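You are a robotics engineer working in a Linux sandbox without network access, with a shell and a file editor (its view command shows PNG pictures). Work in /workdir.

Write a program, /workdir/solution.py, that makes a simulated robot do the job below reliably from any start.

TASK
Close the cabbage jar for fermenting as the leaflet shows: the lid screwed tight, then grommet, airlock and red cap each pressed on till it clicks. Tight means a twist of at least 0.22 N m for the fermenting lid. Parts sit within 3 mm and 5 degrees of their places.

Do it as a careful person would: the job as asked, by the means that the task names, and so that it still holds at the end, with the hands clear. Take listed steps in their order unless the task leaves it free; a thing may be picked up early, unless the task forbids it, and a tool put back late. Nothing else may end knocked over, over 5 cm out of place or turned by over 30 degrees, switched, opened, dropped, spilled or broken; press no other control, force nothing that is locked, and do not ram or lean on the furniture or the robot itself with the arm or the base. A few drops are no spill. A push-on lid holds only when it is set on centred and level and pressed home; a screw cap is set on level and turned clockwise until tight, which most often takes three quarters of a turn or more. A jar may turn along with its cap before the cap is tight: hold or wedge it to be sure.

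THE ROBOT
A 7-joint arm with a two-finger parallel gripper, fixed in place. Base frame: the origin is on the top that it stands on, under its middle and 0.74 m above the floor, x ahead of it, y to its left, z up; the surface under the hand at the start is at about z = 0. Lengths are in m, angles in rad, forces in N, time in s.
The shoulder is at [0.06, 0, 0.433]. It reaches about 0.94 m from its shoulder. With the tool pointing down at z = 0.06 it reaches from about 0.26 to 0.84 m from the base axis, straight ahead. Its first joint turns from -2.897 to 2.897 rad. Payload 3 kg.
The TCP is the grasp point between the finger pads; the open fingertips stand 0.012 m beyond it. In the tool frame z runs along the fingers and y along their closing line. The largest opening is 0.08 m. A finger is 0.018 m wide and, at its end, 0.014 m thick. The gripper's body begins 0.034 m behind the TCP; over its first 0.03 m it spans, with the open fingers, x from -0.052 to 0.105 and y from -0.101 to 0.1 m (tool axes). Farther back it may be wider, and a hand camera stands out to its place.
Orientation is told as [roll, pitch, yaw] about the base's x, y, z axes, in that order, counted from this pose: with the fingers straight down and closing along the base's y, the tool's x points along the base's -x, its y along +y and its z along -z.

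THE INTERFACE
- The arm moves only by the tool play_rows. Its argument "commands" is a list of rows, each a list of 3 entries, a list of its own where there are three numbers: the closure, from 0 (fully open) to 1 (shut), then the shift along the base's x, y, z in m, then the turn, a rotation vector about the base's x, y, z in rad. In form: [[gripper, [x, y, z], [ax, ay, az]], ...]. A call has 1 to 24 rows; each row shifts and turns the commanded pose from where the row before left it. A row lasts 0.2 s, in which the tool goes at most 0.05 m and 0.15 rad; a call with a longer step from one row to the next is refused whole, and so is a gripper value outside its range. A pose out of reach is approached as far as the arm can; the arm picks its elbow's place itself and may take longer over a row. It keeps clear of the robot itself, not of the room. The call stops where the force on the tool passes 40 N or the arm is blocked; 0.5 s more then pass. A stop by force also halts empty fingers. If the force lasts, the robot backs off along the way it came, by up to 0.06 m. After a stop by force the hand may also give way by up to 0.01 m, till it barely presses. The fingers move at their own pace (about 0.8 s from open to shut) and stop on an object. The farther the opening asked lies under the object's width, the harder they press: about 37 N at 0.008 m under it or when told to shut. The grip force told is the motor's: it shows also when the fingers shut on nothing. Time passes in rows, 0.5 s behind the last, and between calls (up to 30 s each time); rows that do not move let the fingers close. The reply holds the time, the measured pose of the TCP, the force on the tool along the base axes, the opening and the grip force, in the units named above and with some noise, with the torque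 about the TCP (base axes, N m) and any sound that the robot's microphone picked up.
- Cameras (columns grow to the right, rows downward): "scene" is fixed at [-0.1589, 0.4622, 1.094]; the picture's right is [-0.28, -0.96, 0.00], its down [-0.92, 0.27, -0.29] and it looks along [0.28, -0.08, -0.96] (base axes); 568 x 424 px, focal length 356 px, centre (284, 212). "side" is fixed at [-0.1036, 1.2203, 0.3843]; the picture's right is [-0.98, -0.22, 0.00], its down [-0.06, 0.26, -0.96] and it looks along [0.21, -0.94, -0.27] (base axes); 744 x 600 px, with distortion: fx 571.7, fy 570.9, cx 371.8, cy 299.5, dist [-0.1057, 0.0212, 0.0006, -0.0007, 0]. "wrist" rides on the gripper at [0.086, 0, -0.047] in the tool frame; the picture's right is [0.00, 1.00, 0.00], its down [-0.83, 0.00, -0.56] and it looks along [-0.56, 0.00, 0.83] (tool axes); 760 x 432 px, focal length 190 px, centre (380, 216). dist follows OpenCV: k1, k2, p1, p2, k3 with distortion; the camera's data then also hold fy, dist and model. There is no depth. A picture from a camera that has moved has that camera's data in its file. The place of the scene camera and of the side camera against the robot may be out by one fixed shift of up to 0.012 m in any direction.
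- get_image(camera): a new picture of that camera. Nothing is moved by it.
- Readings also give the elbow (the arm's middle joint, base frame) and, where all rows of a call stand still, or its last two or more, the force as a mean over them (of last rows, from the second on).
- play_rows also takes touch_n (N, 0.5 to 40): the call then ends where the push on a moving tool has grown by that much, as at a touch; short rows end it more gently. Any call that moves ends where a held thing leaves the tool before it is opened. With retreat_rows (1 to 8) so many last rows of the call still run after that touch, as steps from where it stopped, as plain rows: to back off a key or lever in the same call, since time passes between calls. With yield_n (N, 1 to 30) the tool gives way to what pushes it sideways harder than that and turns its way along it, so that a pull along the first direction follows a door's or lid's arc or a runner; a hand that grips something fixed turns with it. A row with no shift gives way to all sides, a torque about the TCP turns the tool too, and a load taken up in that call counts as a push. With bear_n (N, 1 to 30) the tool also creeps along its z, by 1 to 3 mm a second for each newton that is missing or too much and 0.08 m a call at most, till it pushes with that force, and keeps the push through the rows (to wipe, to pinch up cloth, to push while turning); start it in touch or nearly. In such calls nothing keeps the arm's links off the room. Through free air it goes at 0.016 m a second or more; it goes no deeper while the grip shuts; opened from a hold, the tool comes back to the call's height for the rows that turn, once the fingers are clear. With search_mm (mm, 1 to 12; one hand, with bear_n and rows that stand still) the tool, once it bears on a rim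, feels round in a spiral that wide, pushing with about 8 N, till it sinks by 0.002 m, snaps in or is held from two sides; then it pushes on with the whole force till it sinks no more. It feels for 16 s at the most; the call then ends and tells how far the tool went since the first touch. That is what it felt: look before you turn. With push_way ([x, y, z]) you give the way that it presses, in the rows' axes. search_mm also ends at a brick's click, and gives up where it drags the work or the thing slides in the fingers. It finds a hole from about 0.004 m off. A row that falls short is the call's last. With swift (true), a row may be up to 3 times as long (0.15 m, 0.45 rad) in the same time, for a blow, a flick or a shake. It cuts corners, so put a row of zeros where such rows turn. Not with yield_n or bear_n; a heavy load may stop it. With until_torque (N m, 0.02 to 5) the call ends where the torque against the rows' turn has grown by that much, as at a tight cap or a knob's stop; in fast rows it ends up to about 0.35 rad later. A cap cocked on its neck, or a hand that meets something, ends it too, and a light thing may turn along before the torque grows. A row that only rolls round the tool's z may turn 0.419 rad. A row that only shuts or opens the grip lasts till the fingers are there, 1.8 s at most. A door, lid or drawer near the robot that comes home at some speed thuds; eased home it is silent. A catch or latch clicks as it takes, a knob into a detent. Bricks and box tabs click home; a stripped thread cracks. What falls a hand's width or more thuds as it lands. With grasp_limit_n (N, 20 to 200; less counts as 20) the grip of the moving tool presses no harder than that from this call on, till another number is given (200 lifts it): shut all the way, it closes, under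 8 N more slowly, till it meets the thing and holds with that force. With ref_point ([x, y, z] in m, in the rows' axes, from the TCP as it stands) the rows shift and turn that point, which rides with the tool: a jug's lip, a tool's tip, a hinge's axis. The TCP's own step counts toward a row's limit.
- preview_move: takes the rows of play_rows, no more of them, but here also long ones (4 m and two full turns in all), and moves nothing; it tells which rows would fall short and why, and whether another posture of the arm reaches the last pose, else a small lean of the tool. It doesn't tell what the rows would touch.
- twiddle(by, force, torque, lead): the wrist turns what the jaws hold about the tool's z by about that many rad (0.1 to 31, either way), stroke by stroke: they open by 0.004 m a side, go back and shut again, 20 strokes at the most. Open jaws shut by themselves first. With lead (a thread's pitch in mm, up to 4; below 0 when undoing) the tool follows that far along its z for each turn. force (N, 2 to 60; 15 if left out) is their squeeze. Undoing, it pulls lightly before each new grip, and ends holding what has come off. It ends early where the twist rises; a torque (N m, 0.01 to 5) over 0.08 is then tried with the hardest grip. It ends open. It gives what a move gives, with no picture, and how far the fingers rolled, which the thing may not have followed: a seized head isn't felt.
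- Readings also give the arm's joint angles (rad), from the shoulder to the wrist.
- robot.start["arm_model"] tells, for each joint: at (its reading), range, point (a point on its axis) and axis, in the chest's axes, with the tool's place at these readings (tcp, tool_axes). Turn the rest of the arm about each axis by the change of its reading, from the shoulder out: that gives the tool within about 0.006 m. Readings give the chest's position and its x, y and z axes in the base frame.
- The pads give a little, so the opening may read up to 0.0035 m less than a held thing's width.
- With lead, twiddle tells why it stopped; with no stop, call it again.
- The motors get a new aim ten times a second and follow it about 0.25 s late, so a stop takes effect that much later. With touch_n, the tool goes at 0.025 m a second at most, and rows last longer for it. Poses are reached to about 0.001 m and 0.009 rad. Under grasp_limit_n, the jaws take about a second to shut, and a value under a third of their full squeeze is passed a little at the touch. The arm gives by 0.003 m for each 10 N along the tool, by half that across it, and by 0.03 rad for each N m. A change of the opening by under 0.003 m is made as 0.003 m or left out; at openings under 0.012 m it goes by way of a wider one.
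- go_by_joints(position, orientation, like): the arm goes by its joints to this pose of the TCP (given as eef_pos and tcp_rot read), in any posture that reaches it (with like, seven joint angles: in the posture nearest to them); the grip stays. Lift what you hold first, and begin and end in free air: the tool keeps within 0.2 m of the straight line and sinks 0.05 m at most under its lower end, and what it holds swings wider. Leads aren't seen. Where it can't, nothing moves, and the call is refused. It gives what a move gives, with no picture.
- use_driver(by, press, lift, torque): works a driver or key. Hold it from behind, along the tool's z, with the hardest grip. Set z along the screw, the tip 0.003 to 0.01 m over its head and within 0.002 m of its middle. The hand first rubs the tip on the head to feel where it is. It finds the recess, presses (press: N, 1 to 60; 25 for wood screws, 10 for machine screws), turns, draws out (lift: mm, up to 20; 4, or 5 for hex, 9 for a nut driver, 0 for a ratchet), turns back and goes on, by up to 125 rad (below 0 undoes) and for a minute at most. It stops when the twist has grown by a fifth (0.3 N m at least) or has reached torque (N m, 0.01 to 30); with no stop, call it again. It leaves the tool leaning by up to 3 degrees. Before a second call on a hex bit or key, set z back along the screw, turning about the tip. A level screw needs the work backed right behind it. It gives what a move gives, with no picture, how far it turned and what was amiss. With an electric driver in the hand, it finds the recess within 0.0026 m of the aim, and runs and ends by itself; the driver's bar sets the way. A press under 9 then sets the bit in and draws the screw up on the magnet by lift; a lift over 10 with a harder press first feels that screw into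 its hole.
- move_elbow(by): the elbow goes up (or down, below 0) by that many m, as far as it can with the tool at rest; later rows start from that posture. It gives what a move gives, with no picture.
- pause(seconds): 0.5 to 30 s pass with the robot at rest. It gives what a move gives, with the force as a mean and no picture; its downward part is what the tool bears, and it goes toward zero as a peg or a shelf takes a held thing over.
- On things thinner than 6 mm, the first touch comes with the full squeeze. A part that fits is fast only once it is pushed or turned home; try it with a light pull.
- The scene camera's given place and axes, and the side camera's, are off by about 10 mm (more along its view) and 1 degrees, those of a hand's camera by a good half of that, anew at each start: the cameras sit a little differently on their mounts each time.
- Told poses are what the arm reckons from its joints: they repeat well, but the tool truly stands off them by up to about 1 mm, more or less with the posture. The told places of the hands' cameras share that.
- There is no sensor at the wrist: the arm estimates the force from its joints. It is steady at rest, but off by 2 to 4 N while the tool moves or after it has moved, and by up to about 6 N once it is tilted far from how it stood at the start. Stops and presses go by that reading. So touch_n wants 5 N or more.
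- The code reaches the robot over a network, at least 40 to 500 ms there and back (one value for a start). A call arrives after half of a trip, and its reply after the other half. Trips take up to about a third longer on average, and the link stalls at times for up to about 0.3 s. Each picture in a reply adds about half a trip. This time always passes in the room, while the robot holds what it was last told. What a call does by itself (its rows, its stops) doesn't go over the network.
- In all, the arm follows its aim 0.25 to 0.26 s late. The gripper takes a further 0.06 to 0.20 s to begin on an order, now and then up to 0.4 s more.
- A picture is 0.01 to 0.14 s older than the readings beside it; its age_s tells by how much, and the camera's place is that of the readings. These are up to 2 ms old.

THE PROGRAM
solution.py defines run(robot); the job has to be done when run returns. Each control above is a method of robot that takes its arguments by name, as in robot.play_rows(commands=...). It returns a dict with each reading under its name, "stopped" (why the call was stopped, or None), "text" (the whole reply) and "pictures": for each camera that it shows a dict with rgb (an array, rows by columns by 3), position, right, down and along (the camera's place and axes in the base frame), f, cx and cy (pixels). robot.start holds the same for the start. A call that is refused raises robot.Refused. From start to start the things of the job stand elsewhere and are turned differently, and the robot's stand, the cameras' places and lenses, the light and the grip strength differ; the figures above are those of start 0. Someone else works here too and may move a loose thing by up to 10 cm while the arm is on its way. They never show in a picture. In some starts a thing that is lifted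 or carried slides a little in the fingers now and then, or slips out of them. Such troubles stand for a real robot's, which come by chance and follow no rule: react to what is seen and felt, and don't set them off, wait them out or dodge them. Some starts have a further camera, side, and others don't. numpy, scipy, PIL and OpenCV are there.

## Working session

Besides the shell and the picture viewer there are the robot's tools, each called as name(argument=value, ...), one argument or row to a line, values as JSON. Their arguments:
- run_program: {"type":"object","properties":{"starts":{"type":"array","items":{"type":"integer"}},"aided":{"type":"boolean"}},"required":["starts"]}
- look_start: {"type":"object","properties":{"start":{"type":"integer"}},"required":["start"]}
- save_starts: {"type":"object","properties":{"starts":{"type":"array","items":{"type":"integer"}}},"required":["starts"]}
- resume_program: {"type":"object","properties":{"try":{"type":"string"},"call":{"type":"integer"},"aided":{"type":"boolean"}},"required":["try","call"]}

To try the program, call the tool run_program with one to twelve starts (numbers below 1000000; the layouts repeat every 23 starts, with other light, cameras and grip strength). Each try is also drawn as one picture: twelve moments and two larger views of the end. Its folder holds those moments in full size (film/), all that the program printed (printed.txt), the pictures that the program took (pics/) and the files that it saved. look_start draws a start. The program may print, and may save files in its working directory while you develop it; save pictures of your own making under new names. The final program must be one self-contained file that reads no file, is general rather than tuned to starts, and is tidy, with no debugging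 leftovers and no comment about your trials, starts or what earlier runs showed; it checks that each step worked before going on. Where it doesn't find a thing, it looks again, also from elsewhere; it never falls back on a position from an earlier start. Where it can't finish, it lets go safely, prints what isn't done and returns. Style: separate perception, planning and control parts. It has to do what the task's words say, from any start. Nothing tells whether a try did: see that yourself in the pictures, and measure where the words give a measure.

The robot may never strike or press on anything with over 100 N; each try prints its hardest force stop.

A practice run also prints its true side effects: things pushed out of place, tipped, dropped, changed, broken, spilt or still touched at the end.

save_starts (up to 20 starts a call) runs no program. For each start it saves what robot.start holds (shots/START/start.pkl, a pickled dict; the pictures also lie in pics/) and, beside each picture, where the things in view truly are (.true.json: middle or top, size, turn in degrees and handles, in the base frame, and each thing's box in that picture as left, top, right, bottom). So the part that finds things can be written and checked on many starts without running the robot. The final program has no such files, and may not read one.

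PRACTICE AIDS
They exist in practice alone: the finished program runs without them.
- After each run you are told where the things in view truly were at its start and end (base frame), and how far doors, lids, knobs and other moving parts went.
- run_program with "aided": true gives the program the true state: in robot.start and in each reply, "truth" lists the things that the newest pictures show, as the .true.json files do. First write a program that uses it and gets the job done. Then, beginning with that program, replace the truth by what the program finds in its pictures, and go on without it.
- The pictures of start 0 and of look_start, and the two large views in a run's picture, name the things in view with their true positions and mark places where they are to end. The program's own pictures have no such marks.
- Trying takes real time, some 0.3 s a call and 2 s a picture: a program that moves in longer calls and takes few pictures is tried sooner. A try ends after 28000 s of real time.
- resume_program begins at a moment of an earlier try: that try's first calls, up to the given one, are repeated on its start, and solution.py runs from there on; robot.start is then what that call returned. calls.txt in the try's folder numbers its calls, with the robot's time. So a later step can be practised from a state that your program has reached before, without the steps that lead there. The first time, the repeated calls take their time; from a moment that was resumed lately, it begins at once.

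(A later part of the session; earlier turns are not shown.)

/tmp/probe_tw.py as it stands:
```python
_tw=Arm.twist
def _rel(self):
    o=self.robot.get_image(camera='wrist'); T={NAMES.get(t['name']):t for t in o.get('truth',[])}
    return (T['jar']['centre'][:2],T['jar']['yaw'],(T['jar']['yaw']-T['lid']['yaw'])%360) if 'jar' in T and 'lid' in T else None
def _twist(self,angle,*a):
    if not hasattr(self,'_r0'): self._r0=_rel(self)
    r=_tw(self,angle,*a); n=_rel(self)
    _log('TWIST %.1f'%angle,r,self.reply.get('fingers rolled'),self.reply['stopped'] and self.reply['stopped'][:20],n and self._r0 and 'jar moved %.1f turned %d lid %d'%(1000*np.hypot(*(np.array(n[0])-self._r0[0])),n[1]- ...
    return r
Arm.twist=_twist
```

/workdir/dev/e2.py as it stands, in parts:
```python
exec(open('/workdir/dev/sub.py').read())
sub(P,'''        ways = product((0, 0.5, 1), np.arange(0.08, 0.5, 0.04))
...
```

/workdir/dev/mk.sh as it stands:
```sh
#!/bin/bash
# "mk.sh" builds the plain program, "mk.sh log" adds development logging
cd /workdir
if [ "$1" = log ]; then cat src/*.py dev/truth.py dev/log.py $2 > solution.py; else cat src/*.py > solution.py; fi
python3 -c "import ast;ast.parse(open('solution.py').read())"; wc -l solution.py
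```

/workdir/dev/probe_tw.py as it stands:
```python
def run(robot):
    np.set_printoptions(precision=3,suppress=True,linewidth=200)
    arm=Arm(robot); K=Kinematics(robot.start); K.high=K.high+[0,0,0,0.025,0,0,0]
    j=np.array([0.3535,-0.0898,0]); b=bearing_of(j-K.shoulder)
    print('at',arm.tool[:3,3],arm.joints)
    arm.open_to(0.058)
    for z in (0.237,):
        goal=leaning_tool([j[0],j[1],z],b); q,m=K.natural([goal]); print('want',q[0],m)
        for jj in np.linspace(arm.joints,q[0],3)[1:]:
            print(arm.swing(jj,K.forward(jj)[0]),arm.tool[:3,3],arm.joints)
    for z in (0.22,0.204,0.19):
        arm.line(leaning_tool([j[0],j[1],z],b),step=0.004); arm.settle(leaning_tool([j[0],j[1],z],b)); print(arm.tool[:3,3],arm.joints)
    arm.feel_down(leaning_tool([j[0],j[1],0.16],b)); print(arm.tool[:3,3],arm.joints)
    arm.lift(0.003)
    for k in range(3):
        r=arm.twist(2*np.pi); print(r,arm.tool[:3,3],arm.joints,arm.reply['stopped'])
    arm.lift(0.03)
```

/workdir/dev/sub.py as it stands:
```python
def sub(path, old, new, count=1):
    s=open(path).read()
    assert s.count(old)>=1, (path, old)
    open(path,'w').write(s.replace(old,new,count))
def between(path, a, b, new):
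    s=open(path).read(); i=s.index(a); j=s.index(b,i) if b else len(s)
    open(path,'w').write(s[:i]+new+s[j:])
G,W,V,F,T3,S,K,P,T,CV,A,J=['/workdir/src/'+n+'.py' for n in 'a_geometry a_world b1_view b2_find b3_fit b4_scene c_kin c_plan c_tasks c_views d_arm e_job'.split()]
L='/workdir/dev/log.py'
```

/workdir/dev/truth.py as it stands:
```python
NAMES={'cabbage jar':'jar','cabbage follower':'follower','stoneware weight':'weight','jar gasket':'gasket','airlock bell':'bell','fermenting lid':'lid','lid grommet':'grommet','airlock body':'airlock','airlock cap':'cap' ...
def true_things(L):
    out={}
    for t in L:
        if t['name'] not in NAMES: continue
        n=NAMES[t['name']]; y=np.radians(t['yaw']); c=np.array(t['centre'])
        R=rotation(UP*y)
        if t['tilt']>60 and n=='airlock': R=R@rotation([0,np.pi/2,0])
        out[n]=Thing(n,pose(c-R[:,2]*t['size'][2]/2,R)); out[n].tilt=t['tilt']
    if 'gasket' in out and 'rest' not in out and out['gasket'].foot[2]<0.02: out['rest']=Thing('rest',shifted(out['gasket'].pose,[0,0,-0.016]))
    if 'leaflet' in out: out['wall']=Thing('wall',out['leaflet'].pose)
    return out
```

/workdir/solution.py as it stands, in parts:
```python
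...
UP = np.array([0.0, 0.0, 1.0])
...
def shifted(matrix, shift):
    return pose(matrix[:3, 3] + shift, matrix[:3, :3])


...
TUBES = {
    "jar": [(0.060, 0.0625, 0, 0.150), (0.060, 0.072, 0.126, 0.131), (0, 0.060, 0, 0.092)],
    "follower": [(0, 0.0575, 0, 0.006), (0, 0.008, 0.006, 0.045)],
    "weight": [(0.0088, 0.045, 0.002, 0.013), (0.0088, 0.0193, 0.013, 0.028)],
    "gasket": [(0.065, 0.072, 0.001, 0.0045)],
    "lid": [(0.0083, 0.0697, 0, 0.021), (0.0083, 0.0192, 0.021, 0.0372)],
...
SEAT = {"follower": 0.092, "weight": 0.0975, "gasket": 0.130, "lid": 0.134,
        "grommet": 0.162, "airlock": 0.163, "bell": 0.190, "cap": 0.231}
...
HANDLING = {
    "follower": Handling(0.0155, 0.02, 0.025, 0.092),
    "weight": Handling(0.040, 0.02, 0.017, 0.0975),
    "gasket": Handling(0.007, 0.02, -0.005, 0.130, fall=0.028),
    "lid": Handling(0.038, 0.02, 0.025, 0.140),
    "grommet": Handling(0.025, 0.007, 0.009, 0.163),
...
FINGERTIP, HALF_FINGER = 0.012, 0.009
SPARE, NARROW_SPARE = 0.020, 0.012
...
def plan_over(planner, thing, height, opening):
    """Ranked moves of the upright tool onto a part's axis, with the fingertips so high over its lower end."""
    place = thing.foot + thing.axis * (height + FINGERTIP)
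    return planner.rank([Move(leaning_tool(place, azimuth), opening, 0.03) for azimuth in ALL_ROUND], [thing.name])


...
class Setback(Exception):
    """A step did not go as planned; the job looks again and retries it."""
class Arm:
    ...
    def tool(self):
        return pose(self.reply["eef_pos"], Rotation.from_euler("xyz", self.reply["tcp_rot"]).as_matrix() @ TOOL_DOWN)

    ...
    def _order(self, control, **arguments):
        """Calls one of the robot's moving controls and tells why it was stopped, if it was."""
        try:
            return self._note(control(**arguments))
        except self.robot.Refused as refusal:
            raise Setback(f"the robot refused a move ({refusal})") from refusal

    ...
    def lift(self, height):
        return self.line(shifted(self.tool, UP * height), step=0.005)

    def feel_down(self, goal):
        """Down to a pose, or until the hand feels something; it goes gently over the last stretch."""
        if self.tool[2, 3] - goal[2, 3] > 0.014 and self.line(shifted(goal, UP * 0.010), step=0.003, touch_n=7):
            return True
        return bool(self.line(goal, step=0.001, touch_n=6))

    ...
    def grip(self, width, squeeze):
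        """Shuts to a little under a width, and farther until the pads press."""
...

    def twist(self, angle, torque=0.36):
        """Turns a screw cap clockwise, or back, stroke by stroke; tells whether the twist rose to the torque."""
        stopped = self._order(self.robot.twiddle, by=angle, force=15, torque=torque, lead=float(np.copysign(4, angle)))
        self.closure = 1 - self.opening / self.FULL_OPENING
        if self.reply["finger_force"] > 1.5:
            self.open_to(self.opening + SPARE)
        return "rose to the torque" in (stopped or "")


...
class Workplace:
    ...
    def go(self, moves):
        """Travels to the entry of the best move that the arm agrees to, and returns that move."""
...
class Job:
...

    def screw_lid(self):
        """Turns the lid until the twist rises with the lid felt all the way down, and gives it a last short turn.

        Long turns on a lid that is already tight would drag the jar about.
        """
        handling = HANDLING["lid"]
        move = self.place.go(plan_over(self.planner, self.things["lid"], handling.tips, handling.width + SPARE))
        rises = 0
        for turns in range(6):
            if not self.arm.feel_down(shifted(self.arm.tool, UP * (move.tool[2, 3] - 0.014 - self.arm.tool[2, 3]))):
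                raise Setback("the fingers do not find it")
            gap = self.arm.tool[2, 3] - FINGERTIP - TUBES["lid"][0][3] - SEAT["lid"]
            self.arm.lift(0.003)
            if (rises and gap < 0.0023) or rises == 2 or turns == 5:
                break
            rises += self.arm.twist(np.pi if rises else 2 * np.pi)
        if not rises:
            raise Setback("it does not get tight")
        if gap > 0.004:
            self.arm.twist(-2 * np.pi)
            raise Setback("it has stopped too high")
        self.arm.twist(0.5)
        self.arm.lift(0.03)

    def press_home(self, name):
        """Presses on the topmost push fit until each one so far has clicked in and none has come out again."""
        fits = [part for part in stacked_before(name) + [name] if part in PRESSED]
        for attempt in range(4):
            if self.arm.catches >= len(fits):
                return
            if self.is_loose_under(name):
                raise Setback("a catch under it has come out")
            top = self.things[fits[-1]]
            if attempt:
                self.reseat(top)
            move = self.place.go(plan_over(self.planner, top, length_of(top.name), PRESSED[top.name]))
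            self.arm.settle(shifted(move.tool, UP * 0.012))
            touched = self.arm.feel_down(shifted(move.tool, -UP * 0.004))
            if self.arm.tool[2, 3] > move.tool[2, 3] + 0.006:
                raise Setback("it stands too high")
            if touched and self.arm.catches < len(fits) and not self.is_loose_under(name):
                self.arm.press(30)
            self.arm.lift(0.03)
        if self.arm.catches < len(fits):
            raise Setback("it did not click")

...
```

```bash
cd /workdir && for d in $(ls -d runs/* | tail -3); do echo $d; grep -v "^   stop" $d/printed.txt | cut -c1-150 | grep -v "^ *$" | sort -s -k2,2n; done
```

```text
runs/112_start284
F 15 the twist at 3.403 jar 0.0/-2 lid 180 | then  0.506 jar 0.0/-1 lid 179
F 15 the arm has  0.646 jar 6.7/-10 lid 156 | then  0.506 jar 2.0/-3 lid 167
F 15 the force on 0.192 jar 4.5/-5 lid 170 | then  0.506 jar 9.8/-9 lid 179
F 22 the twist at 1.065 jar 11.3/-26 lid 178 | then the twist at 0.017 jar 2.2/-5 lid 180
F 22 the twist at 0.035 jar 2.8/-8 lid 179 | then  0.506 jar 2.2/-8 lid 179
F 22 the arm has  0.0 jar 0.0/0 lid 179 | then the arm has  0.0 jar 0.0/0 lid 179
F 30 the twist at 1.518 jar 1.4/-8 lid 179 | then the twist at 0.017 jar 0.0/-2 lid 178
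F 30 the force on 0.541 jar 7.6/-21 lid 179 | then the force on 0.14 jar 6.4/-13 lid 177
F 30 the arm has  0.0 jar 0.0/0 lid 179 | then the arm has  0.0 jar 0.0/0 lid 179
F 40 the force on 0.017 jar 2.0/-2 lid 163 | then the force on 0.017 jar 4.1/-7 lid 166
F 40 the force on 0.192 jar 2.2/-2 lid 125 | then the force on 0.506 jar 1.4/-2 lid 152
F 40 the arm has  0.0 jar 0.0/0 lid 179 | then the arm has  0.0 jar 1.0/0 lid 179
runs/113_start294
F 15 the twist at 2.862 jar 1.4/-2 lid 181 | then the twist at 0.017 jar 0.0/-1 lid 181
F 15 the twist at 1.518 jar 1.0/-2 lid 180 | then the twist at 0.017 jar 0.0/-1 lid 181
F 15 the twist at 1.518 jar 0.0/-2 lid 181 | then the twist at 0.017 jar 1.0/-3 lid 181
F 22 the twist at 0.541 jar 0.0/0 lid 181 | then the twist at 0.0 jar 1.0/-1 lid 181
F 22 the twist at 1.117 jar 1.0/-8 lid 181 | then the twist at 0.017 jar 1.0/-4 lid 180
F 22 the twist at 1.536 jar 1.4/-16 lid 179 | then  0.506 jar 2.2/-20 lid 181
F 30 the twist at 1.1 jar 0.0/-9 lid 176 | then the twist at 0.017 jar 1.4/-7 lid 179
F 30 the twist at 1.763 jar 1.0/-22 lid 181 | then the twist at 0.0 jar 0.0/-1 lid 181
F 30 the twist at 1.1 jar 1.0/-11 lid 177 | then the twist at 0.14 jar 1.0/-9 lid 182
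F 40 the twist at 1.518 jar 1.0/-7 lid 179 | then  0.506 jar 4.0/-31 lid 180
F 40 the twist at 1.623 jar 1.4/-17 lid 180 | then the twist at 0.279 jar 0.0/-17 lid 178
F 40 the twist at 1.117 jar 1.0/-9 lid 177 | then the twist at 0.017 jar 0.0/1 lid 180
runs/114_start269
F 15  4.503 jar 1.4/-8 lid 180 | then  0.506 jar 0.0/-1 lid 180
F 15 the twist at 0.14 jar 0.0/0 lid 181 | then the arm has  0.0 jar 0.0/0 lid 181
F 15 the wrist ha 0.0 jar 0.0/0 lid 180 | then the wrist ha 0.0 jar 0.0/0 lid 180
F 22 the force on 0.541 jar 4.1/-7 lid 155 | then  0.506 jar 13.0/-15 lid 169
F 22 the wrist ha 0.0 jar 0.0/0 lid 180 | then the wrist ha 0.0 jar 0.0/0 lid 180
F 22 the wrist ha 0.0 jar 0.0/0 lid 180 | then the wrist ha 0.0 jar 0.0/0 lid 180
F 30 the force on 0.716 jar 7.1/-9 lid 141 | then the force on 0.175 jar 6.3/-5 lid 147
F 30 the arm has  0.0 jar 0.0/0 lid 180 | then the wrist ha 0.0 jar 0.0/0 lid 180
F 30 the wrist ha 0.0 jar 0.0/0 lid 180 | then the wrist ha 0.0 jar 0.0/0 lid 180
F 40 the force on 0.192 jar 5.7/-14 lid 171 | then the force on 0.0 jar 0.0/0 lid 171
F 40 the wrist ha 0.0 jar 0.0/0 lid 180 | then the wrist ha 0.0 jar 0.0/0 lid 180
F 40 the wrist ha 0.0 jar 0.0/0 lid 180 | then the wrist ha 0.0 jar 0.0/0 lid 180
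```

```bash
cd /workdir && cat > /tmp/ed.py <<'EOF'
exec(open('/workdir/dev/sub.py').read())
s=open(J).read()
a=s.index('    def screw_lid(self):'); b=s.index('    def press_home(self, name):')
s=s[:a]+'''    def screw_lid(self):
        """Turns the lid until it is felt all the way down, and then by short turns until the twist has risen.

        Long turns on a lid that is already tight would drag the jar about.
        """
        handling = HANDLING["lid"]
        move = self.place.go(plan_over(self.planner, self.things["lid"], handling.tips, handling.width + SPARE))
        self.feel_lid(move.tool)
        rises = 0
        for _ in range(4):
            rises += self.arm.twist(2 * np.pi)
            gap = self.feel_lid(move.tool)
            if gap < 0.0021 or rises == 2:
                break
        if gap > 0.004:
            if rises:
                self.arm.twist(-2 * np.pi)
            raise Setback("it has stopped too high")
        rises += self.arm.twist(0.5)
        if not rises and not any(self.arm.twist(0.5, squeeze) for squeeze in (25, 30, 35)):
            raise Setback("it does not get tight")
        self.arm.lift(0.03)

    def feel_lid(self, grip):
        """Touches the lid beside its knob, backs off to where it is turned, and tells how far it is over its seat."""
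        if not self.arm.feel_down(shifted(self.arm.tool, UP * (grip[2, 3] - 0.014 - self.arm.tool[2, 3]))):
            raise Setback("the fingers do not find it")
        gap = self.arm.tool[2, 3] - FINGERTIP - TUBES["lid"][0][3] - SEAT["lid"]
        self.arm.lift(0.003)
        return gap

'''+s[b:]
open(J,'w').write(s)
sub(A,'''    def twist(self, angle, torque=0.36):
        """Turns a screw cap clockwise, or back, stroke by stroke; tells whether the twist rose to the torque."""
        stopped = self._order(self.robot.twiddle, by=angle, force=15, torque=torque, lead=float(np.copysign(4, angle)))
''','''    def twist(self, angle, squeeze=15, torque=0.36):
        """Turns a screw cap clockwise, or back, stroke by stroke; tells whether the twist rose to the torque."""
        lead = float(np.copysign(4, angle))
        stopped = self._order(self.robot.twiddle, by=angle, force=squeeze, torque=torque, lead=lead)
''')
EOF
python3 /tmp/ed.py; dev/mk.sh; python3 /tmp/lint.py; awk 'length>120' solution.py | wc -l; dev/mk.sh log /tmp/probe_tw.py
```

```text
2137 solution.py
once: []
unused in evidence ['weight', 'total']
no docstring: ['thing_distance', 'run', '__init__', '__init__', '__init__']
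blank runs [] tight defs [')\nclass Thing', '=\n\nclass Camera', 's\nclass Match', '=\n\nclass Kinematics', ')\nclass Move', ')\nclass Handling', ')\nclass Hold', '=\n\nclass Setback', '=\n\nclass Workplace']
0
2281 solution.py
```

run_program(
  starts=[284,307,315,317,338,340],
  aided=true,
)

```text
start 284: the program ran to its end; ended at 869 s after 475 calls; force stops 0; side effects: none; picture: runs/115_start284/film.png
truly, at the start (base frame, m): cabbage jar middle [0.312, 0.211, 0.075], turned -96.0 degrees; cabbage follower middle [0.111, 0.304, 0.023], turned -75.0 degrees; stoneware weight middle [0.266, 0.59, 0.014], turned -105.0 degrees; jar gasket middle [0.424, 0.464, 0.018], turned -84.0 degrees; airlock bell middle [0.281, -0.156, 0.018], turned 53.0 degrees; fermenting lid middle [0.377, 0.035, 0.019], turned -95.0 degrees; lid grommet middle [0.22, -0.211, 0.009], turned -138.0 degrees; airlock body middle [0.452, 0.205, 0.018], turned -119.0 degrees; airlock cap middle [0.434, -0.127, 0.006], turned -17.0 degrees; gasket rest middle [0.424, 0.464, 0.008], turned -84.0 degrees
truly, at the end (base frame, m): cabbage jar middle [0.313, 0.211, 0.075], turned -97.0 degrees; cabbage follower middle [0.313, 0.211, 0.115], turned -115.0 degrees; stoneware weight middle [0.313, 0.211, 0.111], turned -136.0 degrees; jar gasket middle [0.313, 0.211, 0.132], turned -62.0 degrees; airlock bell middle [0.313, 0.21, 0.208], turned 133.0 degrees; fermenting lid middle [0.313, 0.211, 0.153], turned 124.0 degrees; lid grommet middle [0.313, 0.211, 0.171], turned -47.0 degrees; airlock body middle [0.313, 0.211, 0.201], turned 49.0 degrees; airlock cap middle [0.313, 0.211, 0.237], turned 43.0 degrees; airlock block middle [0.26, -0.01,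 0.012], turned -90.0 degrees
 1.2  0.5 -3. ] err [-0.6 -0.9 -3. ] tilt 2/0 w 0.0799
press_home cap t 833.7 [0.3112 0.2096 0.305 ]
   stop t 845.3 [0.3115, 0.2102, 0.2563] [2.4, -0.2, 2.7] stopped in row 8: the force on the tool changed by as much as was aske
   HEARD snap t 853.8 [0.3108, 0.21, 0.2549] [2.6, -0.8, 9.5]
   press 0.0(+2,-2,2) 0.1(+2,-2,4) 0.2(+2,-2,6) 0.2(+2,-2,6) 0.3(+2,-1,9) 1.4(+2,-2,9) 1.3(+1,-2,5) 0.4(+2,-2,2) catches 3
The jar is closed.
withdraw t 858.9 [0.3115 0.2098 0.2864]
FINAL follower 0.0/0 weight 0.0/0 gasket 0.0/0 lid 0.0/0 grommet 0.0/0 airlock 0.0/0 bell 1.0/0 cap 0.0/0
pics 70 calls 401
                                                                                                                                                                                                                                                                                                                                                                                                                                                                                                                                                                                                                                                                                                                                                                                                                                                                                                                                                                                                                                                                                                                                                                                                                                                                                                                                                                                                                                                                                                                                                                                                                                                                                                                                                                                                                                            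                                                                                                                                .

start 307: the program ran to its end; ended at 770 s after 490 calls; force stops 0; side effects: none; picture: runs/115_start307/film.png
truly, at the start (base frame, m): cabbage jar middle [0.312, 0.211, 0.075], turned -96.0 degrees; cabbage follower middle [0.111, 0.304, 0.023], turned -75.0 degrees; stoneware weight middle [0.267, 0.59, 0.014], turned -105.0 degrees; jar gasket middle [0.424, 0.463, 0.018], turned -84.0 degrees; airlock bell middle [0.281, -0.156, 0.018], turned 53.0 degrees; fermenting lid middle [0.377, 0.035, 0.019], turned -95.0 degrees; lid grommet middle [0.22, -0.211, 0.009], turned -138.0 degrees; airlock body middle [0.452, 0.205, 0.018], turned -119.0 degrees; airlock cap middle [0.434, -0.127, 0.006], turned -17.0 degrees; sauerkraut leaflet middle [0.65, -0.129, 0.133], turned -96.0 degrees
truly, at the end (base frame, m): cabbage jar middle [0.31, 0.211, 0.075], turned -113.0 degrees; cabbage follower middle [0.311, 0.212, 0.115], turned -131.0 degrees; stoneware weight middle [0.311, 0.212, 0.111], turned -150.0 degrees; jar gasket middle [0.312, 0.211, 0.132], turned -41.0 degrees; airlock bell middle [0.312, 0.211, 0.208], turned 133.0 degrees; fermenting lid middle [0.31, 0.211, 0.153], turned 109.0 degrees; airlock body middle [0.31, 0.211, 0.201], turned 28.0 degrees; airlock cap middle [0.31, 0.211, 0.238], turned 48.0 degrees; airlock block middle [0.26, -0.01, 0.012], turned -90.0 degrees
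-0. ]
let_go t 738.6 [0.3098 0.2142 0.2505]
inspect cap t 741.4 [0.3095 0.2133 0.2775]
  pic 69 fit cap 1 conf 0.67 moved [-1.4 -2.4 -0.5] err [-1.4  0.6  0.5] tilt 3/0 w 0.0799
press_home cap t 750.3 [0.3102 0.2144 0.3046]
   HEARD snap t 758.8 [0.3102, 0.2141, 0.2565] [0.0, 0.6, 0.7]
   stop t 758.8 [0.3102, 0.2141, 0.2565] [0.0, 0.6, 0.7] stopped in row 7: the force on the tool changed by as much as was aske
The jar is closed.
withdraw t 760.5 [0.3096 0.2138 0.2863]
FINAL follower 1.4/0 weight 1.4/0 gasket 2.0/0 lid 0.0/0 grommet 0.0/0 airlock 0.0/0 bell 2.0/0 cap 0.0/0
pics 70 calls 415
                                                                                                                                                                                                                                                                                                                                                                                                                                                                                                                                                                                                                                                                                                                                                                                                                                                                                                                                                                                                                                                                                                                                                                                                                                                                                                                                                                                                                                                                                                                                                                                                                                                                                                                                                                                                                                                                          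                                                                                                  .

start 315: the program ran to its end; ended at 1032 s after 625 calls; force stops 0; side effects: none; picture: runs/115_start315/film.png
truly, at the start (base frame, m): cabbage jar middle [0.343, -0.195, 0.075], turned -14.0 degrees; cabbage follower middle [0.261, 0.049, 0.023], turned -170.0 degrees; stoneware weight middle [0.204, 0.201, 0.014], turned 27.0 degrees; jar gasket middle [0.545, 0.02, 0.018], turned -124.0 degrees; airlock bell middle [0.24, -0.548, 0.018], turned 114.0 degrees; fermenting lid middle [0.32, -0.435, 0.019], turned 101.0 degrees; lid grommet middle [0.208, -0.247, 0.009], turned 110.0 degrees; airlock body middle [0.187, -0.56, 0.018], turned 2.0 degrees; airlock cap middle [0.488, -0.538, 0.006], turned -121.0 degrees; airlock block middle [0.184, -0.425, 0.012], turned -93.0 degrees; sauerkraut leaflet middle [0.642, -0.544, 0.133], turned -90.0 degrees
truly, at the end (base frame, m): cabbage jar middle [0.342, -0.194, 0.075], turned -17.0 degrees; cabbage follower middle [0.342, -0.194, 0.115], turned 160.0 degrees; stoneware weight middle [0.342, -0.194, 0.111], turned -45.0 degrees; jar gasket middle [0.343, -0.194, 0.132], turned 110.0 degrees; airlock bell middle [0.342, -0.194, 0.208], turned 153.0 degrees; fermenting lid middle [0.342, -0.194, 0.153], turned -51.0 degrees; lid grommet middle [0.342, -0.194, 0.171], turned -173.0 degrees; airlock body middle [0.342, -0.194, 0.201], turned -169.0 degrees; airlock cap middle [0.342, -0.195, 0.239], turned 69.0 degrees
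 [ 0.3437 -0.1954  0.2508]
inspect cap t 995.2 [ 0.3434 -0.1948  0.2783]
  pic 95 fit cap 1 conf 0.79 moved [-0.3 -0.6 -0.9] err [-0.2 -0.4 -0.9] tilt 1/0 w 0.0799
press_home cap t 1012.2 [ 0.3419 -0.1947  0.3053]
   HEARD snap t 1021.4 [0.3425, -0.1952, 0.2567] [1.3, -0.9, 0.5]
   stop t 1021.4 [0.3425, -0.1952, 0.2567] [1.3, -0.9, 0.5] stopped in row 7: the force on the tool changed by as much as was aske
The jar is closed.
withdraw t 1023.3 [ 0.3421 -0.195   0.2862]
FINAL follower 0.0/0 weight 0.0/0 gasket 1.0/0 lid 0.0/0 grommet 0.0/0 airlock 0.0/0 bell 0.0/0 cap 1.0/0
pics 96 calls 525
                                                                                                                                                                                                                                                                                                                                                                                                                                                                                                                                                                                                                                                                                                                                                                                                                                                                                                                                                                                                                                                                                                                                                                                                                                                                                                                                                                                                                                                                                                                                                                                                                                                                                                                                                                                                                                                                          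                                                                                                  .

start 317: the program ran to its end; ended at 674 s after 438 calls; force stops 0; side effects: none; picture: runs/115_start317/film.png
truly, at the start (base frame, m): cabbage jar middle [0.353, -0.09, 0.075], turned 144.0 degrees; cabbage follower middle [0.565, 0.129, 0.023], turned -103.0 degrees; stoneware weight middle [0.473, 0.311, 0.014], turned -81.0 degrees; jar gasket middle [0.691, -0.084, 0.018], turned -166.0 degrees; airlock bell middle [0.028, -0.218, 0.018], turned -110.0 degrees; fermenting lid middle [0.281, -0.303, 0.019], turned 110.0 degrees; lid grommet middle [0.459, -0.227, 0.009], turned 1.0 degrees; airlock body middle [0.326, 0.128, 0.018], turned 148.0 degrees; airlock cap middle [0.067, -0.322, 0.006], turned -3.0 degrees; gasket rest middle [0.691, -0.084, 0.008], turned -166.0 degrees
truly, at the end (base frame, m): cabbage jar middle [0.351, -0.09, 0.075], turned 144.0 degrees; cabbage follower middle [0.351, -0.09, 0.115], turned -134.0 degrees; stoneware weight middle [0.351, -0.089, 0.111], turned -142.0 degrees; jar gasket middle [0.351, -0.089, 0.132], turned -128.0 degrees; airlock bell middle [0.352, -0.091, 0.208], turned -31.0 degrees; fermenting lid middle [0.351, -0.09, 0.153], turned -41.0 degrees; lid grommet middle [0.351, -0.09, 0.171], turned 5.0 degrees; airlock body middle [0.351, -0.09, 0.201], turned -20.0 degrees; airlock cap middle [0.351, -0.09, 0.238], turned 67.0 degrees; airlock block middle [0.177, -0.191, 0.012], turned -135.0 degrees
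9, -0.0903, 0.2508] [0.3, 1.2, 1.2]
inspect cap t 645.2 [ 0.3541 -0.0898  0.2785]
  pic 61 fit cap 1 conf 0.83 moved [-0.5  0.6 -0.8] err [0.8 0.6 0.2] tilt 1/0 w 0.0800
press_home cap t 654.1 [ 0.3518 -0.0901  0.3053]
   HEARD snap t 665.2 [0.3528, -0.0895, 0.2567] [0.8, 0.6, 3.0]
   stop t 665.2 [0.3528, -0.0895, 0.2567] [0.8, 0.6, 3.0] stopped in row 8: the force on the tool changed by as much as was aske
The jar is closed.
withdraw t 666.9 [ 0.3524 -0.0894  0.2861]
FINAL follower 0.0/0 weight 1.0/0 gasket 1.0/0 lid 0.0/0 grommet 0.0/0 airlock 0.0/0 bell 1.4/0 cap 0.0/0
pics 62 calls 372
                                                                                                                                                                                                                                                                                                                                                                                                                                                                                                                                                                                                                                                                                                                                                                                                                                                                                                                                                                                                                                                                                                                                                                                                                                                                                                                                                                                                                                                                                                                                                                                                                                                                                                                                                                                                                                                                          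                                                                                                  .

start 338: the program ran to its end; ended at 859 s after 573 calls; force stops 0; side effects: none; picture: runs/115_start338/film.png
truly, at the start (base frame, m): cabbage jar middle [0.343, -0.195, 0.075], turned -14.0 degrees; cabbage follower middle [0.261, 0.049, 0.023], turned -170.0 degrees; stoneware weight middle [0.204, 0.201, 0.014], turned 27.0 degrees; jar gasket middle [0.545, 0.02, 0.018], turned -124.0 degrees; airlock bell middle [0.24, -0.548, 0.018], turned 114.0 degrees; fermenting lid middle [0.32, -0.435, 0.019], turned 101.0 degrees; lid grommet middle [0.208, -0.247, 0.009], turned 110.0 degrees; airlock body middle [0.187, -0.56, 0.018], turned 2.0 degrees; airlock cap middle [0.489, -0.538, 0.006], turned -121.0 degrees; gasket rest middle [0.545, 0.02, 0.008], turned -124.0 degrees
truly, at the end (base frame, m): cabbage jar middle [0.342, -0.195, 0.075], turned -16.0 degrees; cabbage follower middle [0.342, -0.195, 0.115], turned 146.0 degrees; stoneware weight middle [0.342, -0.195, 0.111], turned -44.0 degrees; jar gasket middle [0.341, -0.195, 0.132], turned 97.0 degrees; airlock bell middle [0.342, -0.196, 0.208], turned 154.0 degrees; fermenting lid middle [0.342, -0.195, 0.153], turned -59.0 degrees; lid grommet middle [0.342, -0.195, 0.171], turned 178.0 degrees; airlock body middle [0.342, -0.195, 0.201], turned -170.0 degrees; airlock cap middle [0.343, -0.195, 0.239], turned 69.0 degrees
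 830.6 [ 0.3414 -0.1942  0.2532]
inspect cap t 833.3 [ 0.3408 -0.1942  0.28  ]
  pic 88 fit cap 1 conf 0.76 moved [ 0.9 -0.5 -2.5] err [-0.8  1.6 -2.5] tilt 1/0 w 0.0798
press_home cap t 842.1 [ 0.3413 -0.193   0.3046]
   HEARD snap t 850.2 [0.3414, -0.1937, 0.2567] [0.7, 0.7, 0.5]
   stop t 850.2 [0.3414, -0.1937, 0.2567] [0.7, 0.7, 0.5] stopped in row 8: the force on the tool changed by as much as was aske
The jar is closed.
withdraw t 851.9 [ 0.3409 -0.1933  0.2867]
FINAL follower 0.0/0 weight 0.0/0 gasket 1.0/0 lid 0.0/0 grommet 0.0/0 airlock 0.0/0 bell 1.0/0 cap 1.0/0
pics 89 calls 480
                                                                                                                                                                                                                                                                                                                                                                                                                                                                                                                                                                                                                                                                                                                                                                                                                                                                                                                                                                                                                                                                                                                                                                                                                                                                                                                                                                                                                                                                                                                                                                                                                                                                                                                                                                                                                                                                          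                                                                                                  .

start 340: the program ran to its end; ended at 700 s after 433 calls; force stops 0; side effects: none; picture: runs/115_start340/film.png
truly, at the start (base frame, m): cabbage jar middle [0.353, -0.09, 0.075], turned 144.0 degrees; cabbage follower middle [0.565, 0.129, 0.023], turned -103.0 degrees; stoneware weight middle [0.473, 0.311, 0.014], turned -81.0 degrees; jar gasket middle [0.691, -0.084, 0.018], turned -166.0 degrees; airlock bell middle [0.028, -0.218, 0.018], turned -110.0 degrees; fermenting lid middle [0.281, -0.303, 0.019], turned 110.0 degrees; lid grommet middle [0.459, -0.227, 0.009], turned 1.0 degrees; airlock body middle [0.326, 0.128, 0.018], turned 148.0 degrees; airlock cap middle [0.067, -0.322, 0.006], turned -3.0 degrees; sauerkraut leaflet middle [0.399, -0.51, 0.133], turned -130.0 degrees
truly, at the end (base frame, m): cabbage jar middle [0.352, -0.09, 0.075], turned 142.0 degrees; cabbage follower middle [0.353, -0.09, 0.115], turned -135.0 degrees; stoneware weight middle [0.353, -0.09, 0.111], turned -143.0 degrees; jar gasket middle [0.353, -0.09, 0.132], turned -127.0 degrees; fermenting lid middle [0.352, -0.09, 0.153], turned -42.0 degrees; lid grommet middle [0.352, -0.09, 0.171], turned 14.0 degrees; airlock body middle [0.352, -0.09, 0.201], turned -20.0 degrees; airlock cap middle [0.352, -0.089, 0.239], turned 68.0 degrees; airlock block middle [0.177, -0.191, 0.012], turned -135.0 degrees
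 666.2 [ 0.3539 -0.0908  0.2521]
inspect cap t 669.2 [ 0.3538 -0.0914  0.2791]
  pic 60 fit cap 1 conf 0.84 moved [-0.5  0.5 -2. ] err [-0.3 -1.  -2. ] tilt 2/0 w 0.0800
press_home cap t 678.7 [ 0.353  -0.0904  0.3047]
   HEARD snap t 689.3 [0.3524, -0.0909, 0.2563] [2.0, 0.0, 2.7]
   stop t 689.3 [0.3524, -0.0909, 0.2563] [2.0, 0.0, 2.7] stopped in row 7: the force on the tool changed by as much as was aske
The jar is closed.
withdraw t 691.4 [ 0.3515 -0.0907  0.2871]
FINAL follower 1.0/0 weight 1.0/0 gasket 1.0/0 lid 0.0/0 grommet 0.0/0 airlock 0.0/0 bell 1.0/0 cap 1.0/0
pics 61 calls 368
                                                                                                                                                                                                                                                                                                                                                                                                                                                                                                                                                                                                                                                                                                                                                                                                                                                                                                                                                                                                                                                                                                                                                                                                                                                                                                                                                                                                                                                                                                                                                                                                                                                                                                                                                                                                                                                                          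                                                                                                  .
```

```bash
cd /workdir && n=$(ls runs | tail -1 | cut -c1-3); for d in runs/${n}_*; do echo == $d; grep "^TWIST\|^[a-z]*: \|^FINAL" $d/printed.txt | cut -c1-150; done
```

```text
== runs/115_start284
TWIST 6.3 False 6.283 None jar moved 0.0 turned 0 lid 359
TWIST 6.3 True 3.107 the twist at the wri jar moved 1.0 turned -1 lid 179
TWIST 0.5 False 0.506 None jar moved 1.0 turned -1 lid 179
FINAL follower 0.0/0 weight 0.0/0 gasket 0.0/0 lid 0.0/0 grommet 0.0/0 airlock 0.0/0 bell 1.0/0 cap 0.0/0
== runs/115_start307
TWIST 6.3 False 6.283 None jar moved 0.0 turned 0 lid 0
TWIST 6.3 False 6.283 None jar moved 3.0 turned -13 lid 179
TWIST 0.5 False 0.506 None jar moved 3.0 turned -14 lid 179
TWIST 0.5 True 0.017 the twist at the wri jar moved 3.0 turned -17 lid 178
airlock: the hand met something on its way down
FINAL follower 1.4/0 weight 1.4/0 gasket 2.0/0 lid 0.0/0 grommet 0.0/0 airlock 0.0/0 bell 2.0/0 cap 0.0/0
== runs/115_start315
lid: the jar is not where it was
TWIST 6.3 False 6.283 None jar moved 0.0 turned 0 lid 0
TWIST 6.3 True 3.368 the twist at the wri jar moved 1.0 turned -2 lid 180
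TWIST 0.5 True 0.279 the twist at the wri jar moved 1.4 turned -3 lid 180
bell: it is not where it was
FINAL follower 0.0/0 weight 0.0/0 gasket 1.0/0 lid 0.0/0 grommet 0.0/0 airlock 0.0/0 bell 0.0/0 cap 1.0/0
== runs/115_start317
TWIST 6.3 False 6.283 None jar moved 0.0 turned 0 lid 1
TWIST 6.3 True 3.264 the twist at the wri jar moved 1.0 turned 1 lid 180
TWIST 0.5 True 0.017 the twist at the wri jar moved 2.0 turned 0 lid 181
FINAL follower 0.0/0 weight 1.0/0 gasket 1.0/0 lid 0.0/0 grommet 0.0/0 airlock 0.0/0 bell 1.4/0 cap 0.0/0
== runs/115_start338
follower: it is not in the hand
TWIST 6.3 False 6.283 None jar moved 0.0 turned 0 lid 0
TWIST 6.3 True 3.316 the twist at the wri jar moved 1.0 turned -1 lid 180
TWIST 0.5 False 0.506 None jar moved 1.0 turned -2 lid 179
FINAL follower 0.0/0 weight 0.0/0 gasket 1.0/0 lid 0.0/0 grommet 0.0/0 airlock 0.0/0 bell 1.0/0 cap 1.0/0
== runs/115_start340
TWIST 6.3 False 6.283 None jar moved 0.0 turned 0 lid 1
TWIST 6.3 True 3.211 the twist at the wri jar moved 0.0 turned -1 lid 181
TWIST 0.5 False 0.506 None jar moved 1.0 turned -2 lid 181
FINAL follower 1.0/0 weight 1.0/0 gasket 1.0/0 lid 0.0/0 grommet 0.0/0 airlock 0.0/0 bell 1.0/0 cap 1.0/0
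```

```bash
cd /workdir && awk '/^take grommet/{f=1} f{print}' runs/115_start307/printed.txt | cut -c1-150 | grep -v "^ *$" | head -90; echo; grep -B8 -A12 "^lid: the jar" runs/115_start315/printed.txt | cut -c1-150; head -3 runs/115_start307/printed.txt | cut -c1-200
```

```text
take grommet t 403.9 [0.3093 0.2103 0.2018]
  pic 36 fit grommet 1 conf 0.76 moved [0.1 0.1 0. ] err [-1.1 -0.1 -0.1] tilt 0/0 w 0.0455
   stop t 422.8 [0.2204, -0.2118, 0.0231] [-0.7, 1.0, -1.3] stopped in row 1: the held thing left the tool; the commanded pose is 
  pic 37 fit grommet 1 conf 0.53 moved [-0.3  0.6  0. ] err [-1.6  0.5 -0.2] tilt 0/0 w 0.0191
set_on_jar grommet t 427.6 [ 0.2203 -0.2117  0.0932]
  pic 38 fit grommet 1 conf 0.56 moved [0.1 0.4 0.4] err [-0.4 -1.2  0.5] tilt 2/0 w 0.0191
  pic 38 stack lid conf [0.55] moved [-1.9 -0.3  0. ] err [-0.3  0.  -0.4] tilt 0/0
  pic 39 fit grommet 1 conf 0.71 moved [1.  1.2 0.5] err [0.5 0.3 0.3] tilt 0/1 w 0.0241
  pic 39 stack lid conf [0.51] moved [0.2 0.3 0. ] err [-0.1  0.3 -0.4] tilt 0/0
   stop t 445.9 [0.3104, 0.2115, 0.1861] [2.9, 3.9, -0.2] stopped in row 6: the force on the tool changed by as much as was aske
let_go t 445.9 [0.3104 0.2115 0.1861]
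inspect grommet t 448.8 [0.3097 0.2106 0.2163]
  pic 41 fit grommet 1 conf 0.70 moved [-0.7  0.9  0.1] err [-0.8  0.2  0. ] tilt 1/0 w 0.0799
press_home grommet t 464.2 [0.3099 0.211  0.2405]
   stop t 472.0 [0.3101, 0.2114, 0.1933] [0.6, 0.3, -0.6] stopped in row 8: the force on the tool changed by as much as was aske
   HEARD snap t 476.3 [0.3095, 0.2107, 0.1921] [-0.9, 0.1, 4.9]
   press 0.0(+1,-0,-0) -0.2(-0,+1,3) 1.2(-2,+0,7) 1.1(-0,+1,4) 0.2(+1,+1,-1) catches 1
take airlock t 481.1 [0.3102 0.2114 0.223 ]
  pic 42 fit airlock 2 conf 0.88 moved [0.1 0.7 0. ] err [-1.2  0.4 -0.2] tilt 90/90 w 0.0475
   stop t 492.0 [0.4555, 0.2126, 0.0394] [0.1, -0.1, 1.7] stopped in row 16: the force on the tool changed by as much as was ask
airlock: the hand met something on its way down
recover airlock t 492.0 [0.4555 0.2126 0.0394]
  pic 44 stack lid+grommet conf [0.7  0.69] moved [-0.9  0.6  0. ] err [-1.   1.  -0.4] tilt 0/0
find_again airlock t 506.9 [0.31   0.2112 0.3013]
  pic 47 fallen airlock (array([0.497, 0.279, 0.018]), 'err [-0.7  0.2 -0.2] tilt 90/90')
  pic 50 fallen airlock (array([0.498, 0.279, 0.018]), 'err [-0.4  0.3 -0.2] tilt 90/90')
take airlock t 538.3 [0.4972 0.2793 0.086 ]
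  pic 51 fit airlock 2 conf 0.79 moved [-0.1  0.8  0. ] err [-0.5  1.1 -0.2] tilt 90/90 w 0.0554
  pic 52 fit airlock 1 conf 0.64 moved [1.5 1.9 0. ] err [ 1.   3.  -1.2] tilt 90/90 w 0.0347
set_on_jar airlock t 562.4 [0.4848 0.2566 0.0899]
  pic 53 fit airlock 1 conf 0.67 moved [-0.   0.2  0.8] err [-1.3  0.3 -2.3] tilt 0/1 w 0.0347
  pic 53 stack lid+grommet conf [nan nan] moved [0. 0. 0.] err [-1.   1.  -0.4] tilt 0/0
  pic 54 fit airlock 1 conf 0.67 moved [-0.2 -0.1 -0.2] err [-0.9  0.1 -2.6] tilt 0/1 w 0.0347
  pic 54 stack lid+grommet conf [0.48  nan] moved [-0.1 -0.8  0. ] err [-1.1  0.2 -0.4] tilt 0/0
   stop t 580.5 [0.3114, 0.2112, 0.2282] [0.0, 2.7, 2.9] stopped in row 9: the force on the tool changed by as much as was aske
let_go t 580.5 [0.3114 0.2112 0.2282]
inspect airlock t 583.6 [0.311  0.2109 0.2676]
  pic 56 fit airlock 1 conf 0.74 moved [0.3 0.4 0.8] err [-0.7  0.5  0.8] tilt 0/0 w 0.0795
press_home airlock t 594.0 [0.3094 0.211  0.301 ]
   stop t 602.1 [0.3096, 0.2118, 0.2531] [-0.1, 0.6, 2.8] stopped in row 10: the force on the tool changed by as much as was ask
   HEARD snap t 613.8 [0.309, 0.2116, 0.252] [0.4, 1.3, 15.3]
   press -0.1(+0,+0,2) 0.0(+0,+1,4) 0.1(-1,+1,6) 0.1(-1,+1,7) 0.1(+0,+1,9) 0.2(-0,+1,11) 0.3(-1,+1,14) 0.3(+1,+2,14) 0.3(+0,+2,16) 1.1(+1,+1,15) 1.0(+
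take bell t 618.0 [0.3086 0.2111 0.2833]
  pic 57 fit bell 1 conf 0.84 moved [0.6 0.9 0. ] err [-0.2  0.4 -0.5] tilt 0/0 w 0.0409
set_on_jar bell t 637.4 [ 0.2812 -0.157   0.1102]
  pic 59 fit bell 1 conf 0.86 moved [-0.1  0.2  0.8] err [-1.2  0.8  0.2] tilt 0/0 w 0.0205
  pic 59 stack airlock conf [0.65] moved [0.5 1.2 0. ] err [-0.5  1.4  1. ] tilt 0/0
  pic 60 fit bell 1 conf 0.84 moved [-0.1  0.1 -0.2] err [-0.5  0.4  0.1] tilt 0/0 w 0.0205
  pic 60 stack airlock conf [0.64] moved [-0.   0.1  0. ] err [-0.6  1.5  1. ] tilt 0/0
   gap at let go [0.5 0.  0.2]
let_go t 656.0 [0.3118 0.2126 0.2573]
inspect bell t 659.6 [0.3117 0.2121 0.3019]
  pic 62 blue at 0.247 False
  pic 62 blue at 0.227 True
press_home bell t 668.8 [0.3094 0.2125 0.2847]
  pic 63 stack airlock conf [0.46] moved [0.4 0.1 0. ] err [-0.2  1.6  1. ] tilt 0/0
  pic 63 bell aside [1.2 0.1] true [1. 1.] tilt 0
take cap t 674.0 [0.3681 0.2647 0.2376]
  pic 64 fit cap 1 conf 0.71 moved [0.9 0.7 0. ] err [-1.   0.2  0. ] tilt 0/0 w 0.0624
set_on_jar cap t 694.5 [ 0.4334 -0.1276  0.0864]
  pic 66 fit cap 1 conf 0.85 moved [-0.3  0.4  0.5] err [-0.6  0.1  0.2] tilt 0/0 w 0.0413
  pic 66 stack airlock conf [0.49] moved [0.9 1.1 0. ] err [0.7 2.8 1. ] tilt 0/0
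  pic 67 fit cap 1 conf 0.85 moved [ 0.  -0.   0.1] err [-1.6  0.3  0.8] tilt 0/0 w 0.0413
  pic 67 stack airlock conf [0.49] moved [-0.7  0.2  0. ] err [-0.  3.  1.] tilt 0/0
   stop t 710.7 [0.3114, 0.2145, 0.2539] [0.5, -0.1, -0.5] stopped in row 13: the force on the tool changed by as much as was ask
   stop t 716.4 [0.313, 0.2137, 0.253] [0.7, 2.2, 1.1] stopped in row 13: the force on the tool changed by as much as was ask
   stop t 724.0 [0.3125, 0.2152, 0.2538] [1.1, 1.1, 0.2] stopped in row 13: the force on the tool changed by as much as was ask
   stop t 731.1 [0.3114, 0.2153, 0.2546] [0.0, 1.6, 0.9] stopped in row 12: the force on the tool changed by as much as was ask
   gap at let go [-1.6  0.2 -0. ]
let_go t 738.6 [0.3098 0.2142 0.2505]
inspect cap t 741.4 [0.3095 0.2133 0.2775]
  pic 69 fit cap 1 conf 0.67 moved [-1.4 -2.4 -0.5] err [-1.4  0.6  0.5] tilt 3/0 w 0.0799
press_home cap t 750.3 [0.3102 0.2144 0.3046]
   HEARD snap t 758.8 [0.3102, 0.2141, 0.2565] [0.0, 0.6, 0.7]
   stop t 758.8 [0.3102, 0.2141, 0.2565] [0.0, 0.6, 0.7] stopped in row 7: the force on the tool changed by as much as was aske
The jar is closed.
withdraw t 760.5 [0.3096 0.2138 0.2863]
FINAL follower 1.4/0 weight 1.4/0 gasket 2.0/0 lid 0.0/0 grommet 0.0/0 airlock 0.0/0 bell 2.0/0 cap 0.0/0
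pics 70 calls 415

  pic 47 fit gasket 1 conf 0.74 moved [ 0.6 -0.1  0.7] err [-0.3 -1.2  1. ] tilt 0/0 w 0.0799
press_home gasket t 426.1 [ 0.342  -0.1961  0.2098]
take lid t 426.1 [ 0.342  -0.1961  0.2098]
  pic 48 fit lid 1 conf 0.61 moved [-0.4  1.   0. ] err [-1.  -0.9 -0.4] tilt 0/0 w 0.0581
  pic 49 fit lid 1 conf 0.60 moved [ 0.2 -0.1  0. ] err [-0.9 -1.  -0.4] tilt 0/0 w 0.0376
set_on_jar lid t 449.9 [ 0.3196 -0.4363  0.109 ]
  pic 50 fit lid 1 conf 0.58 moved [-0.7 -0.1  0.3] err [-0.4 -1.2  0. ] tilt 0/0 w 0.0376
  pic 50 stack jar conf [0.06] moved [ 0.5 -0.3  0. ] err [-0.5 -1.4  0. ] tilt 0/0
lid: the jar is not where it was
recover lid t 455.4 [ 0.3437 -0.1963  0.2108]
  pic 52 stack jar conf [0.18] moved [2.7 2.2 0. ] err [1.8 1.1 0. ] tilt 0/0
find_jar_again lid t 467.1 [ 0.3421 -0.1961  0.2369]
  find gasket None
  find weight None
  find jar None
  find gasket None
  find weight None
  find jar None
set_on_jar lid t 488.0 [ 0.3421 -0.1961  0.3596]
  pic 57 fit lid 1 conf 0.58 moved [ 0.4 -0.2 -0.1] err [-0.5 -0.3 -0.3] tilt 0/0 w 0.0376
  pic 57 stack jar conf [nan] moved [0. 0. 0.] err [-1.  -1.1  0. ] tilt 0/0
survey 11 pics [-1.8 -1.7 -4.3] [-0.21 -0.09 -0.19] []
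take follower t 42.9 [0.3697 0.1999 0.34  ]
  pic 12 fit follower 1 conf 0.57 moved [ 1.2 -0.   0. ] err [-0.4  0.7 -0.5] tilt 0/0 w 0.0360
```

```bash
cd /workdir && dev/mk.sh && cp solution.py dev/final_d.py && grep -c "truth\|_log\|pickle" solution.py; diff dev/final_c.py solution.py | wc -l
```

```text
2137 solution.py
0
53
```

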